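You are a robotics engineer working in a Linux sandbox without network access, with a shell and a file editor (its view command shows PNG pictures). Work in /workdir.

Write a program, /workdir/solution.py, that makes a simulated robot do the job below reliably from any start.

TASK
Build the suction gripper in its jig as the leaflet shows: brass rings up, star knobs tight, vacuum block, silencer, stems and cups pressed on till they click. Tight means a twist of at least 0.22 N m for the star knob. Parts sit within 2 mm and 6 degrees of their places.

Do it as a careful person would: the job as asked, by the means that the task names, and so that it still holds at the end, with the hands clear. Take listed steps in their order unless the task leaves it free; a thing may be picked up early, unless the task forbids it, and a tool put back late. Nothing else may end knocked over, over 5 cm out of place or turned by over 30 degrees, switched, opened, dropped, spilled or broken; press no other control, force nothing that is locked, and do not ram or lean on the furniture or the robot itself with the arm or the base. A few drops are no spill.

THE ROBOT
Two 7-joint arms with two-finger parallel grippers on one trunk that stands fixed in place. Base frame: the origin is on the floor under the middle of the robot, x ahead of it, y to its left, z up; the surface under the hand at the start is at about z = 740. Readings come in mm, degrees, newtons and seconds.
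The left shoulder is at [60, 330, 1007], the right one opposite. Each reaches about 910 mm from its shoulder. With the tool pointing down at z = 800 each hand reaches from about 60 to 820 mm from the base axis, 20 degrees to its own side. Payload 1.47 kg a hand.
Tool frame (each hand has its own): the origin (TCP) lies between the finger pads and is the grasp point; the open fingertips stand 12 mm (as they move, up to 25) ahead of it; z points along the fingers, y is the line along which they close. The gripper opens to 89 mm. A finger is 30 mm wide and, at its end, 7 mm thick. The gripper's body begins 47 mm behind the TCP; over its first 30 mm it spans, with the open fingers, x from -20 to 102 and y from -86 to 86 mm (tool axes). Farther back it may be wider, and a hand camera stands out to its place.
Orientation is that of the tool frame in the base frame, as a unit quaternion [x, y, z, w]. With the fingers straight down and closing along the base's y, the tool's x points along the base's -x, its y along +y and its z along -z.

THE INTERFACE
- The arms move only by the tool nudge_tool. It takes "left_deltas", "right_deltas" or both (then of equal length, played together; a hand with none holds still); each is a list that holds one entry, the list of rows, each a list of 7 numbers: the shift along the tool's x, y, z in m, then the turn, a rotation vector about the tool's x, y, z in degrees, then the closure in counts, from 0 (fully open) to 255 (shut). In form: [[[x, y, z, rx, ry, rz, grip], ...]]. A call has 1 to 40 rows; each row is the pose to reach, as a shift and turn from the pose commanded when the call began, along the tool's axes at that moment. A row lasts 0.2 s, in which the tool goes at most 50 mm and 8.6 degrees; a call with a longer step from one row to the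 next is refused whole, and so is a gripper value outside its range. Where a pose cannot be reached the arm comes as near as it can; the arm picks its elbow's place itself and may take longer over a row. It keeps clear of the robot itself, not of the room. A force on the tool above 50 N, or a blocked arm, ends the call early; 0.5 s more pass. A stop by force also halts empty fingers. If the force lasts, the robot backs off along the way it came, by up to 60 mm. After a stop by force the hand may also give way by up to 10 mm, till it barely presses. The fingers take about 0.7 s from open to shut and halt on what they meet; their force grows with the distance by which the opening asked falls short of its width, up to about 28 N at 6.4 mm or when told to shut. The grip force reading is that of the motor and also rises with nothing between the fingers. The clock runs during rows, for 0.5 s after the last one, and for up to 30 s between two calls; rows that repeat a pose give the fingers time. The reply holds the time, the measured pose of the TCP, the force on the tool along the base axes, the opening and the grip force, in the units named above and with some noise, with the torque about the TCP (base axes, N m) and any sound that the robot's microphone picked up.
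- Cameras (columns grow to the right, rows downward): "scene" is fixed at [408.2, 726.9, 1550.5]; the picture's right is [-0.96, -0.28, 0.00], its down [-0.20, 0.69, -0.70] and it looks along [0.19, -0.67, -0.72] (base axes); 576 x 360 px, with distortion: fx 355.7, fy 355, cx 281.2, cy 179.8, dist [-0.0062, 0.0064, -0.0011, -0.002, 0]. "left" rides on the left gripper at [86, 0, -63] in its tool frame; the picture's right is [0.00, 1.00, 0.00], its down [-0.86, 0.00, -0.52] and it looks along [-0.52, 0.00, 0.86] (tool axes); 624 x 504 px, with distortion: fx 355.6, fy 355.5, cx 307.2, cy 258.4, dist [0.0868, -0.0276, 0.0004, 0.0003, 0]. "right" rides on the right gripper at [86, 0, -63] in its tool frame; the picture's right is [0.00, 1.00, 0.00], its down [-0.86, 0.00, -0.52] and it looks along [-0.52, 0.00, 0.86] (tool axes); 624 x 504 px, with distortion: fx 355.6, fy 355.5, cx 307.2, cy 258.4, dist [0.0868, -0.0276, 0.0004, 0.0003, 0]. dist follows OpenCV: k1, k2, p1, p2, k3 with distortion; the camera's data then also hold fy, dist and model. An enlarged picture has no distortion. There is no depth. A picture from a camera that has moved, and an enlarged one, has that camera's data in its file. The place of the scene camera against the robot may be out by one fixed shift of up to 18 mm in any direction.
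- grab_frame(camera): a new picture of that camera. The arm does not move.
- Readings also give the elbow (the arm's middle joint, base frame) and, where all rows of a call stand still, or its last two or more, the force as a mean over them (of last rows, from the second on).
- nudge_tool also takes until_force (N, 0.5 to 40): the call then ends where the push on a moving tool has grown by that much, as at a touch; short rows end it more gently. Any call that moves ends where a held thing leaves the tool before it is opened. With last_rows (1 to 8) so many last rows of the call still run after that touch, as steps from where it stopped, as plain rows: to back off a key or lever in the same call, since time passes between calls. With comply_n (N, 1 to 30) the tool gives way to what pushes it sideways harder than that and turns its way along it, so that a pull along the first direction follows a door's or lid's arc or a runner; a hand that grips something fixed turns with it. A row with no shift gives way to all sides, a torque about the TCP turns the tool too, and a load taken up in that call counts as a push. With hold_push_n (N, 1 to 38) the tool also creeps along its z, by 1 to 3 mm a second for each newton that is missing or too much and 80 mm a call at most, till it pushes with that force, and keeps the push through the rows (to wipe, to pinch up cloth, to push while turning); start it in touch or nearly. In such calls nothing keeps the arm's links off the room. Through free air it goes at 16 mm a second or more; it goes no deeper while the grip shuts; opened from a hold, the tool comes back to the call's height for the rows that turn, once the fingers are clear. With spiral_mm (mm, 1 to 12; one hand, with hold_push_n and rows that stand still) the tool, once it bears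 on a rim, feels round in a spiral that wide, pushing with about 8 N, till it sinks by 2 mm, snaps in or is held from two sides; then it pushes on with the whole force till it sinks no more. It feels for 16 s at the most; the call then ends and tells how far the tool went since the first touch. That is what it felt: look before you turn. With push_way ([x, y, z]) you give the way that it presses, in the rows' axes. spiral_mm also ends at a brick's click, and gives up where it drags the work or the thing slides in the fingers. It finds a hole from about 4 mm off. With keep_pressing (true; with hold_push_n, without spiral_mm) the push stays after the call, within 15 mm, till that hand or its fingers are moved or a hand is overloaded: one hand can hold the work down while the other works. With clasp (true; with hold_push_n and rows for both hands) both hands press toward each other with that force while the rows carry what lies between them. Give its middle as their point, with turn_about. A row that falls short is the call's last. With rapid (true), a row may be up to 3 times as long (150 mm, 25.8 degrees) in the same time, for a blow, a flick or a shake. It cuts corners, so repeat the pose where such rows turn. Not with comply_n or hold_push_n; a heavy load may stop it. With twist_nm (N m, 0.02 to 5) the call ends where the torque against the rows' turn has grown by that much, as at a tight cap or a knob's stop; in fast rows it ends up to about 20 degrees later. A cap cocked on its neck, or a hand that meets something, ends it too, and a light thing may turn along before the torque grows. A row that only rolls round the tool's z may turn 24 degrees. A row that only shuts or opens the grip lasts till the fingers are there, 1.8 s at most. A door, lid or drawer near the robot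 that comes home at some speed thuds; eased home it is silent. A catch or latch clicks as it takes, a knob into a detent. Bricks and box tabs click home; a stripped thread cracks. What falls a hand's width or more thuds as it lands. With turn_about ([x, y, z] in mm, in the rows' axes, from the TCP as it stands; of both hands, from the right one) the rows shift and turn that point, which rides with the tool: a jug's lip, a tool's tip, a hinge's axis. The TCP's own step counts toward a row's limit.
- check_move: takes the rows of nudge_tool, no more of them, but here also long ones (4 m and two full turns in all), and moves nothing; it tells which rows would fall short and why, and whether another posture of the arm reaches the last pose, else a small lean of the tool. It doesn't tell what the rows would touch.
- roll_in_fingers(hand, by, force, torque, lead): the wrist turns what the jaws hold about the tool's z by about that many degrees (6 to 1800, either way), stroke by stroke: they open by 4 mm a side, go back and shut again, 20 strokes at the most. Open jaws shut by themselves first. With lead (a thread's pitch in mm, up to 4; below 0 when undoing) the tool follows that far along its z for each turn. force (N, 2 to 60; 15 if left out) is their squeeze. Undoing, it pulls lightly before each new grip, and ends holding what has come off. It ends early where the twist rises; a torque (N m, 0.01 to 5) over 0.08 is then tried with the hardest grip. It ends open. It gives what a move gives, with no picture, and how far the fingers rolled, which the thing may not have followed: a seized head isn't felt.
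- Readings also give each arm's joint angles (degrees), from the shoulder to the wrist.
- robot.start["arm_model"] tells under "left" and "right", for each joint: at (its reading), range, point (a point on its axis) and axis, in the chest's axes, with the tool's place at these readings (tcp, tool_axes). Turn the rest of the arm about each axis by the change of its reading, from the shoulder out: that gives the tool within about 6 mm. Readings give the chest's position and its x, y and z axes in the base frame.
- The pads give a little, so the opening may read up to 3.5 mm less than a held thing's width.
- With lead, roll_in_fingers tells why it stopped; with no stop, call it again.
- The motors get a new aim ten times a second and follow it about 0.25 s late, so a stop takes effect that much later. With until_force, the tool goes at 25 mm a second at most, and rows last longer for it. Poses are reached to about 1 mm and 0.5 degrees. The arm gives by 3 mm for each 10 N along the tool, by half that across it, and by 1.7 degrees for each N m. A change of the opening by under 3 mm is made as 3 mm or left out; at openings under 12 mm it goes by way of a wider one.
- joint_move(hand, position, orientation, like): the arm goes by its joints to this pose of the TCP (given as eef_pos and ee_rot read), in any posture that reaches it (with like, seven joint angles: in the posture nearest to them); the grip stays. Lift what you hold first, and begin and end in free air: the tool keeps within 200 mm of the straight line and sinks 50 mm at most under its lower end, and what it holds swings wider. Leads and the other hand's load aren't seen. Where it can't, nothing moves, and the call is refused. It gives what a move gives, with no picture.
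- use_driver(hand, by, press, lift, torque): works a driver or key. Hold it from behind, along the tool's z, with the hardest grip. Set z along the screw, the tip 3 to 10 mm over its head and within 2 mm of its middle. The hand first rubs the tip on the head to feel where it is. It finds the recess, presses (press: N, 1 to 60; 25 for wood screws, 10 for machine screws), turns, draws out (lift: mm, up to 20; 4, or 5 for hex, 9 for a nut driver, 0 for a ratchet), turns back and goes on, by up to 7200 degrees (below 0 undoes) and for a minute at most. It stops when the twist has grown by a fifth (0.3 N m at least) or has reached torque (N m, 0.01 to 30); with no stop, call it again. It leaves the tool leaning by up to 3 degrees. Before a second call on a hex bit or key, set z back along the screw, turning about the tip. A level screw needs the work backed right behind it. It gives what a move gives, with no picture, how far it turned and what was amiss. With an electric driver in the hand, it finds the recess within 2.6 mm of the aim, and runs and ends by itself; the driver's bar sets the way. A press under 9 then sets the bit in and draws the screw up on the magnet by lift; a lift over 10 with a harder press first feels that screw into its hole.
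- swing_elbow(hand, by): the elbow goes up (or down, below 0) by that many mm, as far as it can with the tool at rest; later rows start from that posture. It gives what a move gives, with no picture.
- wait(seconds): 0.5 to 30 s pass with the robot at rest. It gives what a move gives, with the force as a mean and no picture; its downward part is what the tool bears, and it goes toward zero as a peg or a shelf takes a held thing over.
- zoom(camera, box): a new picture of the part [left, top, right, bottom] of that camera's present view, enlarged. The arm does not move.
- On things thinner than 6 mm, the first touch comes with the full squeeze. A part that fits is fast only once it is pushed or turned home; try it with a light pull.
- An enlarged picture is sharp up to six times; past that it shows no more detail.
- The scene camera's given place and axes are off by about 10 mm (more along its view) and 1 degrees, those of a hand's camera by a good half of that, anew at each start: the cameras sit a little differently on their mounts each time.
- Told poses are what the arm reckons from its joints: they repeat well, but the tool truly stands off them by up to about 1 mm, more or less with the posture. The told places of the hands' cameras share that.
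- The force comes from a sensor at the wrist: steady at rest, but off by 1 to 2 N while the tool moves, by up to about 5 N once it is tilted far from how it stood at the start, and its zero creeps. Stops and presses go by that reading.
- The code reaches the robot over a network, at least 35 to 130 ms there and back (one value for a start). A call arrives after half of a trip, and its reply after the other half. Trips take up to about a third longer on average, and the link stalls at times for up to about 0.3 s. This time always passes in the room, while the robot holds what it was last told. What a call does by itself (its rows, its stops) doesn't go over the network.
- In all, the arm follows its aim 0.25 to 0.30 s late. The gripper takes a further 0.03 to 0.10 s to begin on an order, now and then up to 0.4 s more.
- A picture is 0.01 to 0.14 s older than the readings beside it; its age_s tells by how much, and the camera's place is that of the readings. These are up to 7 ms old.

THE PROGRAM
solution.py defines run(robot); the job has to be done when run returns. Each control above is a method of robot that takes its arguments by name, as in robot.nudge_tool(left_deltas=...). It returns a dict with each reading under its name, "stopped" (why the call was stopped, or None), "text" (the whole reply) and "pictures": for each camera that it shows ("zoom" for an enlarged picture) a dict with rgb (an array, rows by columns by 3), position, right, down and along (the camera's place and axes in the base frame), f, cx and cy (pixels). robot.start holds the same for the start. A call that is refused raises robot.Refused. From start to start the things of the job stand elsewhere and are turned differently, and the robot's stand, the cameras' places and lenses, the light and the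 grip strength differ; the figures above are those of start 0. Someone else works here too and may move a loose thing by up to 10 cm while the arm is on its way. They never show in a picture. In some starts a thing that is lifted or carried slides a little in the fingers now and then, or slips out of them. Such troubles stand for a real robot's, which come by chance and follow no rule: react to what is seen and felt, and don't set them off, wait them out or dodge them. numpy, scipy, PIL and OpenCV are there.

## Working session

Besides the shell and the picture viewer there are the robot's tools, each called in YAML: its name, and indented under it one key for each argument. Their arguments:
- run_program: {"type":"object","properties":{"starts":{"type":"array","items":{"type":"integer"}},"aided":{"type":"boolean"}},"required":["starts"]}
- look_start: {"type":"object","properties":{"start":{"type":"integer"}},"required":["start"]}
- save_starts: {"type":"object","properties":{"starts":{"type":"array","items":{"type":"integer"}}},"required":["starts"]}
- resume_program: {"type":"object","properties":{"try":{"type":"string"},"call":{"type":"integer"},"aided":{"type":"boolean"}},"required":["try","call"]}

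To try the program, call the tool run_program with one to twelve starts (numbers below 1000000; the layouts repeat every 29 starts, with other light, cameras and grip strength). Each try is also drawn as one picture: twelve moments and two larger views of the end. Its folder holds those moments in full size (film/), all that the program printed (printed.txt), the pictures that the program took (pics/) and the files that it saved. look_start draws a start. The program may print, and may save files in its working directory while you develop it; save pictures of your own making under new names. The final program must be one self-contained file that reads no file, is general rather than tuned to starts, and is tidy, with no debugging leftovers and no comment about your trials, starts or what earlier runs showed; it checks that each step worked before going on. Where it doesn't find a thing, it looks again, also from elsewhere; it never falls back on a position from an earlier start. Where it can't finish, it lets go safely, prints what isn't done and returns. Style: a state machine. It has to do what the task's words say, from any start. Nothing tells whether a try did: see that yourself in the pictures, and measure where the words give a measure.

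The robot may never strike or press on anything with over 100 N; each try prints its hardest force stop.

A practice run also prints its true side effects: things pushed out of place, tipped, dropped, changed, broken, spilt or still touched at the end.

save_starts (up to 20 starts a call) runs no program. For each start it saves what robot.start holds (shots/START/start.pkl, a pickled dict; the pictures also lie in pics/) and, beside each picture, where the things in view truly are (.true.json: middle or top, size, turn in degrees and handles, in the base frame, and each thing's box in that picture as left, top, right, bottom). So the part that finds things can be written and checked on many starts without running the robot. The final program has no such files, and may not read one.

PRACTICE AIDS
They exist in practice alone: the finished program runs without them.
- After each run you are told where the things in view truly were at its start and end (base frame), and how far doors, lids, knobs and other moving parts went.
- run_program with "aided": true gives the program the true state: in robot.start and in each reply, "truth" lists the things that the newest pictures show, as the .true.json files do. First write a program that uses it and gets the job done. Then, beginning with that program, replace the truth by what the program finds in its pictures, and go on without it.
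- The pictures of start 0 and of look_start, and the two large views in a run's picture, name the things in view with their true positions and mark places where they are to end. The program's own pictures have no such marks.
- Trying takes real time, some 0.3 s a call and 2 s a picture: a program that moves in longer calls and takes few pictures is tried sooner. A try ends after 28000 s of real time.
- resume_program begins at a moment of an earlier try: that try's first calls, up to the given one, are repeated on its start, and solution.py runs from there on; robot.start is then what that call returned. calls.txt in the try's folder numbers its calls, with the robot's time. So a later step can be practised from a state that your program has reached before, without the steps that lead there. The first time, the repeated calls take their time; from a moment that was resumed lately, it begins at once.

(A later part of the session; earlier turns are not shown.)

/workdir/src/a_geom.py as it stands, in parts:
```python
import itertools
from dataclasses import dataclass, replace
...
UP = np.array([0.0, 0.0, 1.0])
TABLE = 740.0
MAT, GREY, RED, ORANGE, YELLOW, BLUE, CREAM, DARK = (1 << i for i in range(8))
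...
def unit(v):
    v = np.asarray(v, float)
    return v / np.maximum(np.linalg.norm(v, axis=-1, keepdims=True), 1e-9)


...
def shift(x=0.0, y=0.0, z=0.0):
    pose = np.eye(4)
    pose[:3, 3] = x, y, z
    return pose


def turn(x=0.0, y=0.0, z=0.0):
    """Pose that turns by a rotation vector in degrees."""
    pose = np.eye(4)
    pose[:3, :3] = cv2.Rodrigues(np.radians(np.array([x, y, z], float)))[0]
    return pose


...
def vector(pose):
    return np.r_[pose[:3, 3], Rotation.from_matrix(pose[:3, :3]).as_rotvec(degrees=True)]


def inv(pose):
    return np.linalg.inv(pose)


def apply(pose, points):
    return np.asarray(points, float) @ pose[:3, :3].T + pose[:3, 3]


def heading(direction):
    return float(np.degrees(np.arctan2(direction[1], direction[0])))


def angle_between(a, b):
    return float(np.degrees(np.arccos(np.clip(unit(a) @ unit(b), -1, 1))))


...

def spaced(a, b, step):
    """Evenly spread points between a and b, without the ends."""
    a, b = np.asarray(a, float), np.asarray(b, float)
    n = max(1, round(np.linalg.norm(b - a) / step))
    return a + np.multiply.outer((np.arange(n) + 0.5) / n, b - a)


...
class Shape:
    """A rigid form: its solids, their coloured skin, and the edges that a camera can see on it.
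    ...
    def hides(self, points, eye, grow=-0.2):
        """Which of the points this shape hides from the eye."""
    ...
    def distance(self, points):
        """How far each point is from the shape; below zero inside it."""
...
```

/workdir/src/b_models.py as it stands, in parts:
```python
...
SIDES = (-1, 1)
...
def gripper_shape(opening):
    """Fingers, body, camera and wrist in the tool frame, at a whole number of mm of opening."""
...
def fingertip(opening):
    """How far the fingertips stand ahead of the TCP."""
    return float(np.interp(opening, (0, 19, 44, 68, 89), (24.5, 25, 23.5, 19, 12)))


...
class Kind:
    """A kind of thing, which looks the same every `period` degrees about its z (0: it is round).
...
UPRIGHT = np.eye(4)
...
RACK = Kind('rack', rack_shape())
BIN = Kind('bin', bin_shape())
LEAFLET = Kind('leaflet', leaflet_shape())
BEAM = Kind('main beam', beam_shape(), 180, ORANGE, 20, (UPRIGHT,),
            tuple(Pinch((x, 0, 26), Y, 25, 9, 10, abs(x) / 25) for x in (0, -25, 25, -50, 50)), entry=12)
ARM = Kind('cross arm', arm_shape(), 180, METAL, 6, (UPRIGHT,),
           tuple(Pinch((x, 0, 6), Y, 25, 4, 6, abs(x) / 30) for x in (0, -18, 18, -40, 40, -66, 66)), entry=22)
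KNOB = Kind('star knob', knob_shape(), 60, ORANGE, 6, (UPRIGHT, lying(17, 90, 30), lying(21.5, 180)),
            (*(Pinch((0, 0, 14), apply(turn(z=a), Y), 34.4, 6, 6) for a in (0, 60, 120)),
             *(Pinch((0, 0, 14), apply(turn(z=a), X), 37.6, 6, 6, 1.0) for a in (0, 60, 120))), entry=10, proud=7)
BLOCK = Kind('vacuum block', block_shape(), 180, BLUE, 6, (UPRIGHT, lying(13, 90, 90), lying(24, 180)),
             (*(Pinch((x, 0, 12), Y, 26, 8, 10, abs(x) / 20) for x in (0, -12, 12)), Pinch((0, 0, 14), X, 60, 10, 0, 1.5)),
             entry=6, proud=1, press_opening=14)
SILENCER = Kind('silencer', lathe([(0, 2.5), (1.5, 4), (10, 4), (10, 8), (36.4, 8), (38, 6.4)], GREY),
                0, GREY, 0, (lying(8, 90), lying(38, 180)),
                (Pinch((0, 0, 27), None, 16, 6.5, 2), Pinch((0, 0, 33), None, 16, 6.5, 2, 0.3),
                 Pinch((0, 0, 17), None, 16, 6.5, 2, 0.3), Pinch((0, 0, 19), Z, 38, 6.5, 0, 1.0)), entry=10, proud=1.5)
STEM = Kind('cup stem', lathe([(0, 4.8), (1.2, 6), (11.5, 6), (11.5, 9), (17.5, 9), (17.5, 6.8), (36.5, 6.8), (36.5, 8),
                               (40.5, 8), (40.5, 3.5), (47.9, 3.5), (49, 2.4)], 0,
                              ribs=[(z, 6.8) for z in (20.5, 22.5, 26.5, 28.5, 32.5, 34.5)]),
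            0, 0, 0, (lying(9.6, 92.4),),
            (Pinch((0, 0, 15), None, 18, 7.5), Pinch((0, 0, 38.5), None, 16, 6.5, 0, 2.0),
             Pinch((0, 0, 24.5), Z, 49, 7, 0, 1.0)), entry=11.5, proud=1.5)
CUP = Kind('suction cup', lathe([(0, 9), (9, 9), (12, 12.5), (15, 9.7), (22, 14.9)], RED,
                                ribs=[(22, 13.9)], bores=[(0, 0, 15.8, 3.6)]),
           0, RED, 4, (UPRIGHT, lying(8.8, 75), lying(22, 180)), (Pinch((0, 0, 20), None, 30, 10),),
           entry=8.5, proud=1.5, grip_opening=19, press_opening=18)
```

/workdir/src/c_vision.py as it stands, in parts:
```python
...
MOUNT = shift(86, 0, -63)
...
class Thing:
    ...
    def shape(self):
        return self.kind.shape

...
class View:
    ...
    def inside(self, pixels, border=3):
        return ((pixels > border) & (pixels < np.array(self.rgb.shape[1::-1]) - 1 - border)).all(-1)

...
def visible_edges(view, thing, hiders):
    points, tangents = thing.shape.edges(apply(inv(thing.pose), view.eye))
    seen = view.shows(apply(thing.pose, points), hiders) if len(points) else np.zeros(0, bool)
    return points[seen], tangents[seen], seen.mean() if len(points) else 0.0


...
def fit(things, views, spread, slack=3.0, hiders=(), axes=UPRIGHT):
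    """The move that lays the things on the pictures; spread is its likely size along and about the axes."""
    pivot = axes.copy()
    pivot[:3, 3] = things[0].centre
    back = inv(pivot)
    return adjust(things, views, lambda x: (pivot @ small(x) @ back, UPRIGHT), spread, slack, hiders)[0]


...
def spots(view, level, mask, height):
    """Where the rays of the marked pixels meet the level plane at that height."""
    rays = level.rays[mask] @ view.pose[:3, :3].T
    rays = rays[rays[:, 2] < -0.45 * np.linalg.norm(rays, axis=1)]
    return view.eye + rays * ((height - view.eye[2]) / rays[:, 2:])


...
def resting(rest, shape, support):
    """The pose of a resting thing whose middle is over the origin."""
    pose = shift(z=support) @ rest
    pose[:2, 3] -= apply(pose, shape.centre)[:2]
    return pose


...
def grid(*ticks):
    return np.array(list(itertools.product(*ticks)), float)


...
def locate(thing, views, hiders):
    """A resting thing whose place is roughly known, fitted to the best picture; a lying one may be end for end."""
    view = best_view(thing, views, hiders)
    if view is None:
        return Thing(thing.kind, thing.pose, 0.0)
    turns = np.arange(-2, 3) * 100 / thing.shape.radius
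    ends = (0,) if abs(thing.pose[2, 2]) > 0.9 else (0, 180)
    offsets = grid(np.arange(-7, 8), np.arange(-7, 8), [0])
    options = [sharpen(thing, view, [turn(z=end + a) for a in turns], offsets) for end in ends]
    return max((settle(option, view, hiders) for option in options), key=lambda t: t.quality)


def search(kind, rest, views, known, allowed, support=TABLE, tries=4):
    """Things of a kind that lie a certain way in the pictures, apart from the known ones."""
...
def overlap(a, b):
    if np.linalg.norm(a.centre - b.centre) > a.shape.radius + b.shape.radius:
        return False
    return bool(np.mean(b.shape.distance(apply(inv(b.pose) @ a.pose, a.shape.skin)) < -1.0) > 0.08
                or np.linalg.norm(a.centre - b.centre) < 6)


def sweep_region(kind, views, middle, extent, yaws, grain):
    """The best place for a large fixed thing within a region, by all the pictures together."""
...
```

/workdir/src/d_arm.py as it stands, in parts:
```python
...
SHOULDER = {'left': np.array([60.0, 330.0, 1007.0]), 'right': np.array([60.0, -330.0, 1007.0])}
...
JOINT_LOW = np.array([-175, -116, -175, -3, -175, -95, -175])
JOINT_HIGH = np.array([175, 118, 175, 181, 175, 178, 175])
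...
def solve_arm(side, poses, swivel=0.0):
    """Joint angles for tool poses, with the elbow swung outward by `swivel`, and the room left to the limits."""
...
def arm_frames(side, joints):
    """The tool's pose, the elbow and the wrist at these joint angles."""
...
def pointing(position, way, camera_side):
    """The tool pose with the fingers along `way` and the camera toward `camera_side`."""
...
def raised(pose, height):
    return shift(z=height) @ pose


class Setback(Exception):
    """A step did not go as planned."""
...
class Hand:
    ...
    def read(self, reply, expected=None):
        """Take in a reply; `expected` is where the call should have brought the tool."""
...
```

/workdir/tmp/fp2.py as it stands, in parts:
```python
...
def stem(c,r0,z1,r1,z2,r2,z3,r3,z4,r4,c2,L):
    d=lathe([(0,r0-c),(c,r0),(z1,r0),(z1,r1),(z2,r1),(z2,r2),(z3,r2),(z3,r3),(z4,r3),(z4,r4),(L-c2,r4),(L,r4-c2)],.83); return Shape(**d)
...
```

```bash
cd /workdir && sed -i 's/^import itertools$/import heapq\nimport itertools/' src/a_geom.py && cat > src/e_bench.py <<'EOF'


# ------------------------------------------------------------------ the bench

LIKELY = 0.45
PARTS = {BEAM: 1, KNOB: 2, BLOCK: 1, CUP: 4, ARM: 2, STEM: 4, SILENCER: 1}


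@dataclass(eq=False)
class Seat:
    """A place in the finished gripper, in the jig's frame, and the part that has been put there."""
    kind: Kind
    pose: np.ndarray
    parent: 'Seat' = None
    part: Thing = None
    done: bool = False


def leaflet_steps():
    """The seats in the leaflet's order; the far rings come first, as the hand reaches past the near ones."""
    beam = Seat(BEAM, shift(z=14) @ turn(z=90))
    arms = {s: Seat(ARM, shift(0, 85 * s, 50), beam) for s in SIDES}
    knobs = [Seat(KNOB, shift(0, 85 * s, 62), beam) for s in SIDES]
    block = Seat(BLOCK, shift(z=50) @ turn(z=90), beam)
    stems = [Seat(STEM, shift(x, 85 * s, 50.5), arms[s]) for x in (70, -70) for s in SIDES]
    cups = [Seat(CUP, raised(stem.pose, 40.5), stem) for stem in stems]
    return [beam, *arms.values(), *knobs, block, Seat(SILENCER, shift(z=64), block), *stems, *cups]


class Bench:
    """What is known about the things on the bench."""

    def __init__(self):
        self.jig = None
        self.seats = leaflet_steps()
        self.fixtures, self.loose = [], []
        self.mat = None

    @property
    def built(self):
        return [seat.part for seat in self.seats if seat.part]

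    @property
    def future(self):
        """The parts as they will stand in the seats that are still empty."""
        return [Thing(seat.kind, self.place_of(seat)) for seat in self.seats if not seat.part]

    def things(self, *without):
        return [t for t in (*self.built[::-1], self.jig, *self.loose, *self.fixtures) if t and t not in without]

    def place_of(self, seat):
        """Where the seat is, given how the part under it has come to stand."""
        pose = self.jig.pose @ seat.pose
        if seat.parent and seat.parent.part:
            move = seat.parent.part.pose @ inv(self.jig.pose @ seat.parent.pose)
            pose[:2, 3] = apply(move, pose[:3, 3])[:2]
        return pose

    def missing(self, kind):
        return PARTS[kind] - sum(t.kind is kind for t in self.built + self.loose)

    def holds(self, points):
        """Which points lie over the part of the bench where things can be."""
        return within(points[:, :2], self.mat[0] - (20, 140), self.mat[1] + (170, 140))

    def map_out(self, views):
        """Find the mat, and the things that stand around the jig."""
        cells = []
        for view in views:
            level = view.level(400, 4.0)
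            green = cv2.erode((level.colours & MAT > 0).astype(np.uint8), np.ones((7, 7))) > 0
            cells.append(np.rint(spots(view, level, green, TABLE)[:, :2] / 10))
        self.mat = 10 * np.percentile(np.unique(np.vstack(cells), axis=0), (1.5, 98.5), axis=0) + [[-18], [18]]
        self.fixtures = []
        for kind, middle, extent, turns, grain in ((RACK, (50, -270), (60, 60), 6, 2.0), (BIN, (320, -450), (70, 70), 8, 3.0),
                                                   (LEAFLET, (220, 0), (130, 260), 18, 4.0)):
            yaws = heading(self.jig.pose[:, 0]) + np.arange(-turns, turns + 1, 2)
            thing = sweep_region(kind, views, apply(self.jig.pose, (*middle, 0)), extent, yaws, grain)
            thing.pose = fit([thing], views, (5, 5, 0.01, 0.01, 0.01, 2), 1.5 * grain, self.things()) @ thing.pose
            self.fixtures.append(thing)

    def confirm(self, views, point, reach):
        """Fit the loose parts near the point anew where the pictures show them well; forget those that are gone."""
        for part in [p for p in self.loose if np.linalg.norm(p.centre - point) < reach + p.shape.radius]:
            others = self.things(part)
            if max(visible_edges(view, part, others)[2] for view in views) > 0.6:
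                seen = locate(part, views, others)
                if seen.quality > LIKELY:
                    part.pose, part.quality = seen.pose, seen.quality
                else:
                    self.loose.remove(part)

    def find(self, views, rest=0, support=TABLE, allowed=None):
        """Search the pictures for the missing parts, lying in their first, second or third way."""
        for kind in PARTS:
            if self.missing(kind) and rest < len(kind.rests):
                tries = self.missing(kind) + (8 if kind is STEM else 4)
                found = search(kind, kind.rests[rest], views, self.things(), allowed or self.holds, support, tries)
                for thing in sorted(found, key=lambda t: -t.quality):
                    if thing.quality > LIKELY and self.missing(kind) and not any(overlap(thing, t) for t in self.things()):
                        self.loose.append(thing)
EOF
python3 - <<'EOF'
p='/workdir/src/a_geom.py'; s=open(p).read()
s=s.replace('''def spaced(a, b, step):''','''def within(points, low, high):
    return ((points > low) & (points < high)).all(-1)


def spaced(a, b, step):''')
open(p,'w').write(s)
p='/workdir/src/c_vision.py'; s=open(p).read()
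s=s.replace('''    turns = np.arange(-2, 3) * 100 / thing.shape.radius
    ends = (0,) if abs(thing.pose[2, 2]) > 0.9 else (0, 180)
''','''    standing = abs(thing.pose[2, 2]) > 0.9
    turns = [0] if standing and not thing.kind.period else np.arange(-2, 3) * 100 / thing.shape.radius
    ends = (0,) if standing else (0, 180)
''')
s=s.replace("return ((pixels > border) & (pixels < np.array(self.rgb.shape[1::-1]) - 1 - border)).all(-1)","return within(pixels, border, np.array(self.rgb.shape[1::-1]) - 1 - border)")
open(p,'w').write(s)
EOF
cat > src/f_plan.py <<'EOF'


# ------------------------------------------------------------------ planning

STANDOFF, LIFT = 70.0, 55.0
ROOMY, LINK_RADIUS = 7.0, 58.0
SWIVELS = np.array([0, 20, -15, 40])
TILTS = (0, -10, 10, -20, 20, -32, 32, -45, 45)
TRUNK = Thing(Kind('trunk', Shape([(-150, 125, -400, 400, 0, 330, 0)], grain=25.0)), shift(z=TABLE))


@dataclass(eq=False)
class Stop:
    """A tool pose at which the fingers go between `opening` and `width`, with the part at `target`.

    The tool comes from `before` and goes on to `after`, with the elbow at `swivel`.
    """
    cost: float
    pose: np.ndarray
    before: np.ndarray
    after: np.ndarray
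    width: float = 0.0
    target: np.ndarray = None
    opening: float = 0.0
    swivel: float = 0.0


@dataclass(eq=False)
class Carry:
    """A part's way from where it lies to its seat, or, with no seat, to a better spot."""
    hand: Hand
    part: Thing
    take: Stop
    leave: Stop
    seat: Seat = None

    @property
    def cost(self):
        return self.take.cost + self.leave.cost


def gaps(shape, pose, things, limit):
    """The gap between a shape at a pose and each thing that is near it, up to the limit."""
    points, back = apply(pose, shape.skin), inv(pose)
    low, high = points.min(0) - limit, points.max(0) + limit
    for thing in things:
        if np.linalg.norm(np.clip(thing.centre, low, high) - thing.centre) < thing.shape.radius:
            theirs, ours = apply(thing.pose, thing.shape.skin), apply(inv(thing.pose), points)
            theirs = apply(back, theirs[within(theirs, low, high)])
            ours = ours[within(ours, thing.shape.bounds[0] - limit, thing.shape.bounds[1] + limit)]
            yield min(shape.distance(theirs).min(initial=limit), thing.shape.distance(ours).min(initial=limit))


def crowding(shape, pose, things, least):
    """What it costs that things are close to a shape at a pose; infinite if one is closer than `least`."""
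    cost = 0.0
    for gap in gaps(shape, pose, things, ROOMY):
        if gap < least:
            return np.inf
        cost += (ROOMY - gap) ** 2 / 20
    return cost


def headroom(shape, pose):
    return apply(pose, shape.skin)[:, 2].min() - TABLE


def link_gap(side, joints, things):
    """The least gap between the forearm and the bench or the things on it."""
    _, elbow, wrist = arm_frames(side, joints)
    points = np.vstack([elbow, spaced(elbow, wrist, 50), wrist])
    near = [t for t in things if t is not TRUNK and np.linalg.norm(points - t.centre, axis=1).min() < t.shape.radius + 90]
    distances = [t.shape.distance(apply(inv(t.pose), points)).min() for t in near]
    return min([points[:, 2].min() - TABLE, *distances]) - LINK_RADIUS


def reach(side, paths):
    """For each path of tool poses: the best swivel of the elbow, and what the strain costs (infinite: out of reach)."""
    costs = []
    for swivel in SWIVELS:
        joints, room = solve_arm(side, paths, swivel)
        room = room.reshape(paths.shape[:2]).min(1)
        smooth = np.abs(np.diff(joints.reshape(*paths.shape[:2], 7), axis=1)).max((1, 2), initial=0) < 50
        costs.append(np.where((room > 3) & smooth, np.maximum(20 - room, 0) / 10 + abs(swivel) / 100, np.inf))
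    return SWIVELS[np.argmin(costs, axis=0)], np.min(costs, axis=0)


def pinches(part):
    """All the ways to set the fingers on a part."""
    axes_of, standing = part.pose[:3, :3], abs(part.pose[2, 2]) > 0.9
    for pinch in part.kind.pinches:
        centre = apply(part.pose, pinch.centre)
        if pinch.axis is not None:
            axes = [axes_of @ pinch.axis]
        elif standing:
            axes = [axes_of @ apply(turn(z=a), Y) for a in range(0, 180, 15)]
        else:
            axes = [unit(np.cross(UP, axes_of[:, 2]))]
        width = min(pinch.width, part.kind.grip_opening + 4) if part.kind.grip_opening else pinch.width
        floor = max(centre[2] - pinch.depth - 6 * (not standing), TABLE + 1.5)
        for axis, sign, tilt in itertools.product([a for a in axes if abs(a[2]) < 0.3], SIDES, TILTS):
            pose = pointing(centre, axis * axis[2] - UP, np.cross(UP, sign * axis)) @ turn(y=tilt)
            for offset in (0, -6, 6, -12, 12):
                inset = (centre[2] + offset * pose[2, 0] - 15 * abs(pose[2, 0]) - floor) / -pose[2, 2]
                if inset + pinch.face > 3:
                    tool = pose @ shift(offset, 0, inset - fingertip(width))
                    cost = pinch.cost + abs(tilt) / 20 + abs(offset) / 15 + max(0, 6 - inset - pinch.face) / 3
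                    yield Stop(cost, tool, tool @ shift(z=-STANDOFF), raised(tool, LIFT), width, part.pose, pinch.width)


def lifted(side, joints, height):
    """The posture near the given one that holds the tool higher."""
    goal = raised(arm_frames(side, joints)[0], height)
    low, high = JOINT_LOW + [3, 3, 3, 41, 3, 3, 3], JOINT_HIGH - 3

    def errors(angles):
        return np.r_[vector(inv(goal) @ arm_frames(side, angles)[0]) * [1, 1, 1, 2, 2, 2], 0.3 * (angles - joints)]

    return least_squares(errors, np.clip(joints, low + 0.1, high - 0.1), bounds=(low, high), xtol=1e-3).x


class Planner:
    """Chooses grasps, places and ways that the arms can reach without meeting anything."""

    def __init__(self, bench, hands):
        self.bench, self.hands = bench, hands
        self.failed = []

    def workable(self, hand, stops, things, check):
        """The stops that are in reach and pass the check, the cheapest first; check(stop) is the cost of its room."""
        if not stops:
            return
        swivels, strains = reach(hand.side, np.array([(s.before, s.pose, s.after) for s in stops]))
        poses = np.array([stop.pose for stop in stops])
        for pose in self.failed:
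            strains += 2.0 * (np.abs((poses - pose)[:, :3] * [60, 60, 60, 1]).max((1, 2)) < 20)
        queue = sorted((stop.cost + strain, i, None) for i, (stop, strain) in enumerate(zip(stops, strains)) if strain < np.inf)
        while queue:
            cost, i, checked = heapq.heappop(queue)
            if checked:
                yield replace(checked, cost=cost)
                continue
            stop = replace(stops[i], swivel=swivels[i])
            cost += check(stop)
            if cost < np.inf and link_gap(hand.side, solve_arm(hand.side, stop.pose, stop.swivel)[0][0], things) > 0:
                heapq.heappush(queue, (cost, i, stop))

    @staticmethod
    def finger_room(stop, part, things, least):
        """The cost of the room for the open and the shut fingers; sets how far they open."""
        shut = gripper_shape(round(stop.width))
        cost = crowding(shut, stop.pose, things, least) / 2 if headroom(shut, stop.pose) > 0.8 else np.inf
        if cost == np.inf:
            return cost
        options = []
        for spare, extra in ((12, 0.0), (6, 0.8)):
            fingers = gripper_shape(round(stop.opening + spare))
            if crowding(fingers, stop.pose, [part], 0.3) < np.inf:
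                options.append((crowding(fingers, stop.pose, things, least) / 2 + extra, stop.opening + spare))
                if options[-1][0] < 0.8:
                    break
        extra, stop.opening = min(options, default=(np.inf, 0))
        return cost + extra

    def takes(self, hand, part, things, least=1.0):
        """The workable ways for this hand to take the part."""
        def check(stop):
            cost = self.finger_room(stop, part, things, least)
            fingers, offset = gripper_shape(round(stop.opening)), inv(stop.pose) @ part.pose
            if cost == np.inf or any(crowding(fingers, stop.pose @ shift(z=-d), things, least) == np.inf for d in (30, STANDOFF)):
                return np.inf
            for after in (stop.after, stop.before):
                way = [shift(*(after - stop.pose)[:3, 3] * k) @ stop.pose for k in (0.3, 0.6, 1)]
                if all(crowding(fingers, p, things, least - 1) + crowding(part.shape, p @ offset, things, -1.5) < np.inf for p in way):
                    stop.after = after
                    return cost
            return np.inf

        return self.workable(hand, list(pinches(part)), things, check)

    def leaves(self, hand, kind, take, targets, things, seated):
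        """The workable ways to leave a part, held as in `take`, at one of the (cost, pose) targets."""
        def check(stop):
            part = Thing(kind, stop.target)
            cost = self.finger_room(stop, part, things, 0.3)
            fingers = gripper_shape(round(stop.opening))
            if cost == np.inf or any(crowding(fingers, raised(stop.pose, h), things, 0.3) == np.inf for h in (15, 40)):
                return np.inf
            return cost + (0 if seated else crowding(kind.shape, stop.target, things, 5.0))

        grip = inv(take.target) @ take.pose
        span = 30 if kind is CUP else take.width
        spins = [turn(z=a) for a in np.arange(0, 360, kind.period or 15)]
        stops = []
        for (cost, target), spin in itertools.product(targets, spins):
            pose = target @ spin @ grip
            if abs(pose[2, 1]) < 0.2 and pose[2, 2] < (0.25 if seated else -0.5):
                above = raised(pose, LIFT + kind.entry * seated)
                stops.append(Stop(cost, pose, above, above, take.width, target @ spin, span))
        return self.workable(hand, stops, things, check)

    def direct(self, part, seat, things, bound=np.inf, least=1.0):
        """The cheapest carry that brings the part straight to its seat, if one costs less than the bound."""
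        best, target = None, raised(self.bench.place_of(seat), part.kind.proud)
        for hand in self.by_distance(part.centre):
            for count, take in enumerate(self.takes(hand, part, things, least)):
                if take.cost >= bound or (best and count > 12):
                    break
                leave = next(self.leaves(hand, part.kind, take, [(0.0, target)], things, True), None)
                if leave and take.cost + leave.cost < bound:
                    best = Carry(hand, part, take, leave, seat)
                    bound = best.cost - 0.2
        return best

    def free_spots(self, part, near):
        """Ways to lay the part on the mat, away from other things and close to a point, as (cost, pose)."""
        bench, kind = self.bench, part.kind
        points = grid(*(np.arange(low, high, 30) for low, high in zip(bench.mat[0] + 60, bench.mat[1] - 30)), [TABLE])
        room = np.min([t.shape.distance(apply(inv(t.pose), points + height * UP))
                       for t in bench.things(part) + bench.future for height in (5, 55)], axis=0)
        costs = np.maximum(min(kind.shape.radius, 60) + 45 - room, 0) / 10 + np.linalg.norm((points - near)[:, :2], axis=1) / 120
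        targets = []
        for _ in range(10):
            i = costs.argmin()
            targets += [(costs[i] + rank, shift(*points[i, :2]) @ turn(z=yaw) @ resting(rest, kind.shape, TABLE))
                        for rank, rest in enumerate(kind.rests[:-1] or kind.rests) for yaw in range(0, 360, 30)]
            costs[np.linalg.norm(points - points[i], axis=1) < 80] = np.inf
        return targets

    def transfer(self, part, seat=None, least=1.0):
        """A carry that lays the part on a free spot, from where it can go to the seat if one is given."""
        things = self.bench.things(part) + [TRUNK]
        targets = self.free_spots(part, self.bench.place_of(seat)[:3, 3] if seat else part.centre)
        useless = []
        for hand in self.by_distance(part.centre):
            for take in self.takes(hand, part, things, least):
                for leave in itertools.islice(self.leaves(hand, part.kind, take, targets, things, False), 60):
                    moved = Thing(part.kind, leave.target)
                    if any(np.linalg.norm(moved.centre - point) < 10 for point in useless):
                        continue
                    if seat is None or self.direct(moved, seat, things):
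                        return Carry(hand, part, take, leave)
                    useless.append(moved.centre)
                if len(useless) >= 6:
                    return None
        return None

    def by_distance(self, point):
        return sorted(self.hands, key=lambda hand: np.linalg.norm(SHOULDER[hand.side] - point))

    def next_carry(self, seat):
        """The carry that brings the seat's filling on: a direct one, a transfer, or one that clears the way."""
        bench = self.bench
        parts = sorted((p for p in bench.loose if p.kind is seat.kind),
                       key=lambda p: np.linalg.norm(p.centre - bench.place_of(seat)[:3, 3]))
        for least in (1.0, -1.5):
            best = None
            for part in parts:
                bound = best.cost - 0.5 if best else np.inf
                best = self.direct(part, seat, bench.things(part) + [TRUNK], bound, least) or best
            blockers = [other for part in parts for other in bench.loose
                        if other is not part and next(gaps(part.shape, part.pose, [other], 45), 45) < 45]
            options = itertools.chain([best], (self.transfer(part, seat, least) for part in parts),
                                      (self.transfer(other, None, least) for other in blockers))
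            carry = next(filter(None, options), None)
            if carry:
                return carry
        return None

    def clearing(self):
        """A carry for a part that could no longer be taken once the gripper is built over it."""
        bench, future = self.bench, self.bench.future
        for part in bench.loose:
            things = bench.things(part) + [TRUNK]
            column = apply(part.pose, part.shape.skin) * [1, 1, 0] + (TABLE + 56) * UP
            if part.kind is not ARM and any(t.shape.distance(apply(inv(t.pose), column)).min() < 45 for t in future):
                hand = self.by_distance(part.centre)[0]
                if next(self.takes(hand, part, things + future), Stop(np.inf, *[None] * 3)).cost > 2.5:
                    carry = self.transfer(part)
                    if carry:
                        return carry
        return None

    def from_above(self, point, width, part):
        """The best hand and pose for bringing the fingertips, `width` apart, straight down on a point of a part."""
        things, fingers = self.bench.things(part) + [TRUNK], gripper_shape(round(width))
        poses = [pointing(point, -UP, apply(turn(z=a), X)) @ shift(z=-fingertip(width)) for a in range(0, 360, 15)]
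        stops = [Stop(0.0, pose, raised(pose, LIFT), raised(pose, LIFT), width, opening=width) for pose in poses]
        options = [(stop, hand) for hand in self.hands for stop in itertools.islice(
            self.workable(hand, stops, things, lambda s: crowding(fingers, s.pose, things, 1.0)), 1)]
        return min(options, key=lambda option: option[0].cost + option[1].parked, default=(None, None))

    def viewpoint(self, point, distance, used=()):
        """The best hand and pose for a picture of a point, from a direction unlike the used ones."""
        things, fingers, stops = self.bench.things() + [TRUNK], gripper_shape(89), []
        for slant, azimuth in [(0, 0), *itertools.product((18, 36), range(0, 360, 45))]:
            way = apply(turn(z=azimuth) @ turn(y=slant), UP)
            cost = slant / 30 + sum(3 * max(0, 1 - angle_between(way, other) / 30) for other in used)
            cost += 3 * any(t.hides(point[None], point + distance * way)[0] for t in things)
            for roll in range(0, 360, 45):
                pose = pointing(point + distance * way, -way, apply(turn(z=roll), X)) @ inv(MOUNT)
                stops.append(Stop(cost, pose, pose, pose))

        def check(stop):
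            return 0.0 if min(gaps(fingers, stop.pose, things, 40), default=40) > 30 else np.inf

        options = [(stop, hand) for hand in self.hands for stop in itertools.islice(self.workable(hand, stops, things, check), 1)]
        return min(options, key=lambda option: option[0].cost + option[1].parked, default=(None, None))

    def route(self, hand, goal):
        """The postures through which the arm gets to the goal posture without meeting anything."""
        things = self.bench.things() + [Thing(Kind('hand', gripper_shape(89)), h.pose) for h in self.hands if h is not hand]
        bodies = [(gripper_shape(round(hand.opening)), UPRIGHT)]
        if hand.held:
            bodies.append((hand.held.kind.shape, hand.held.offset))

        def room(joints):
            tool = arm_frames(hand.side, joints)[0]
            return min(20, link_gap(hand.side, joints, things) + 15, *(
                gap for shape, offset in bodies
                for gap in (headroom(shape, tool @ offset) - 10, *gaps(shape, tool @ offset, things, 20))))

        def clear(a, b):
            steps = spaced(0, 1, 3 / max(np.abs(b - a).max(), 1))
            return all(room(a + (b - a) * k) > margin for k in steps)

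        margin = min(room(hand.joints), room(goal)) - 4
        for first, last in ((0, 0), (0, 60), (60, 0), (70, 70), (150, 150), (280, 280)):
            vias = [lifted(hand.side, joints, height) for joints, height in ((hand.joints, first), (goal, last)) if height]
            if all(clear(a, b) for a, b in zip([hand.joints, *vias], [*vias, goal])):
                return [*vias, goal]
        raise Setback('no free way for the arm')
EOF
```

```text
(no output)
```

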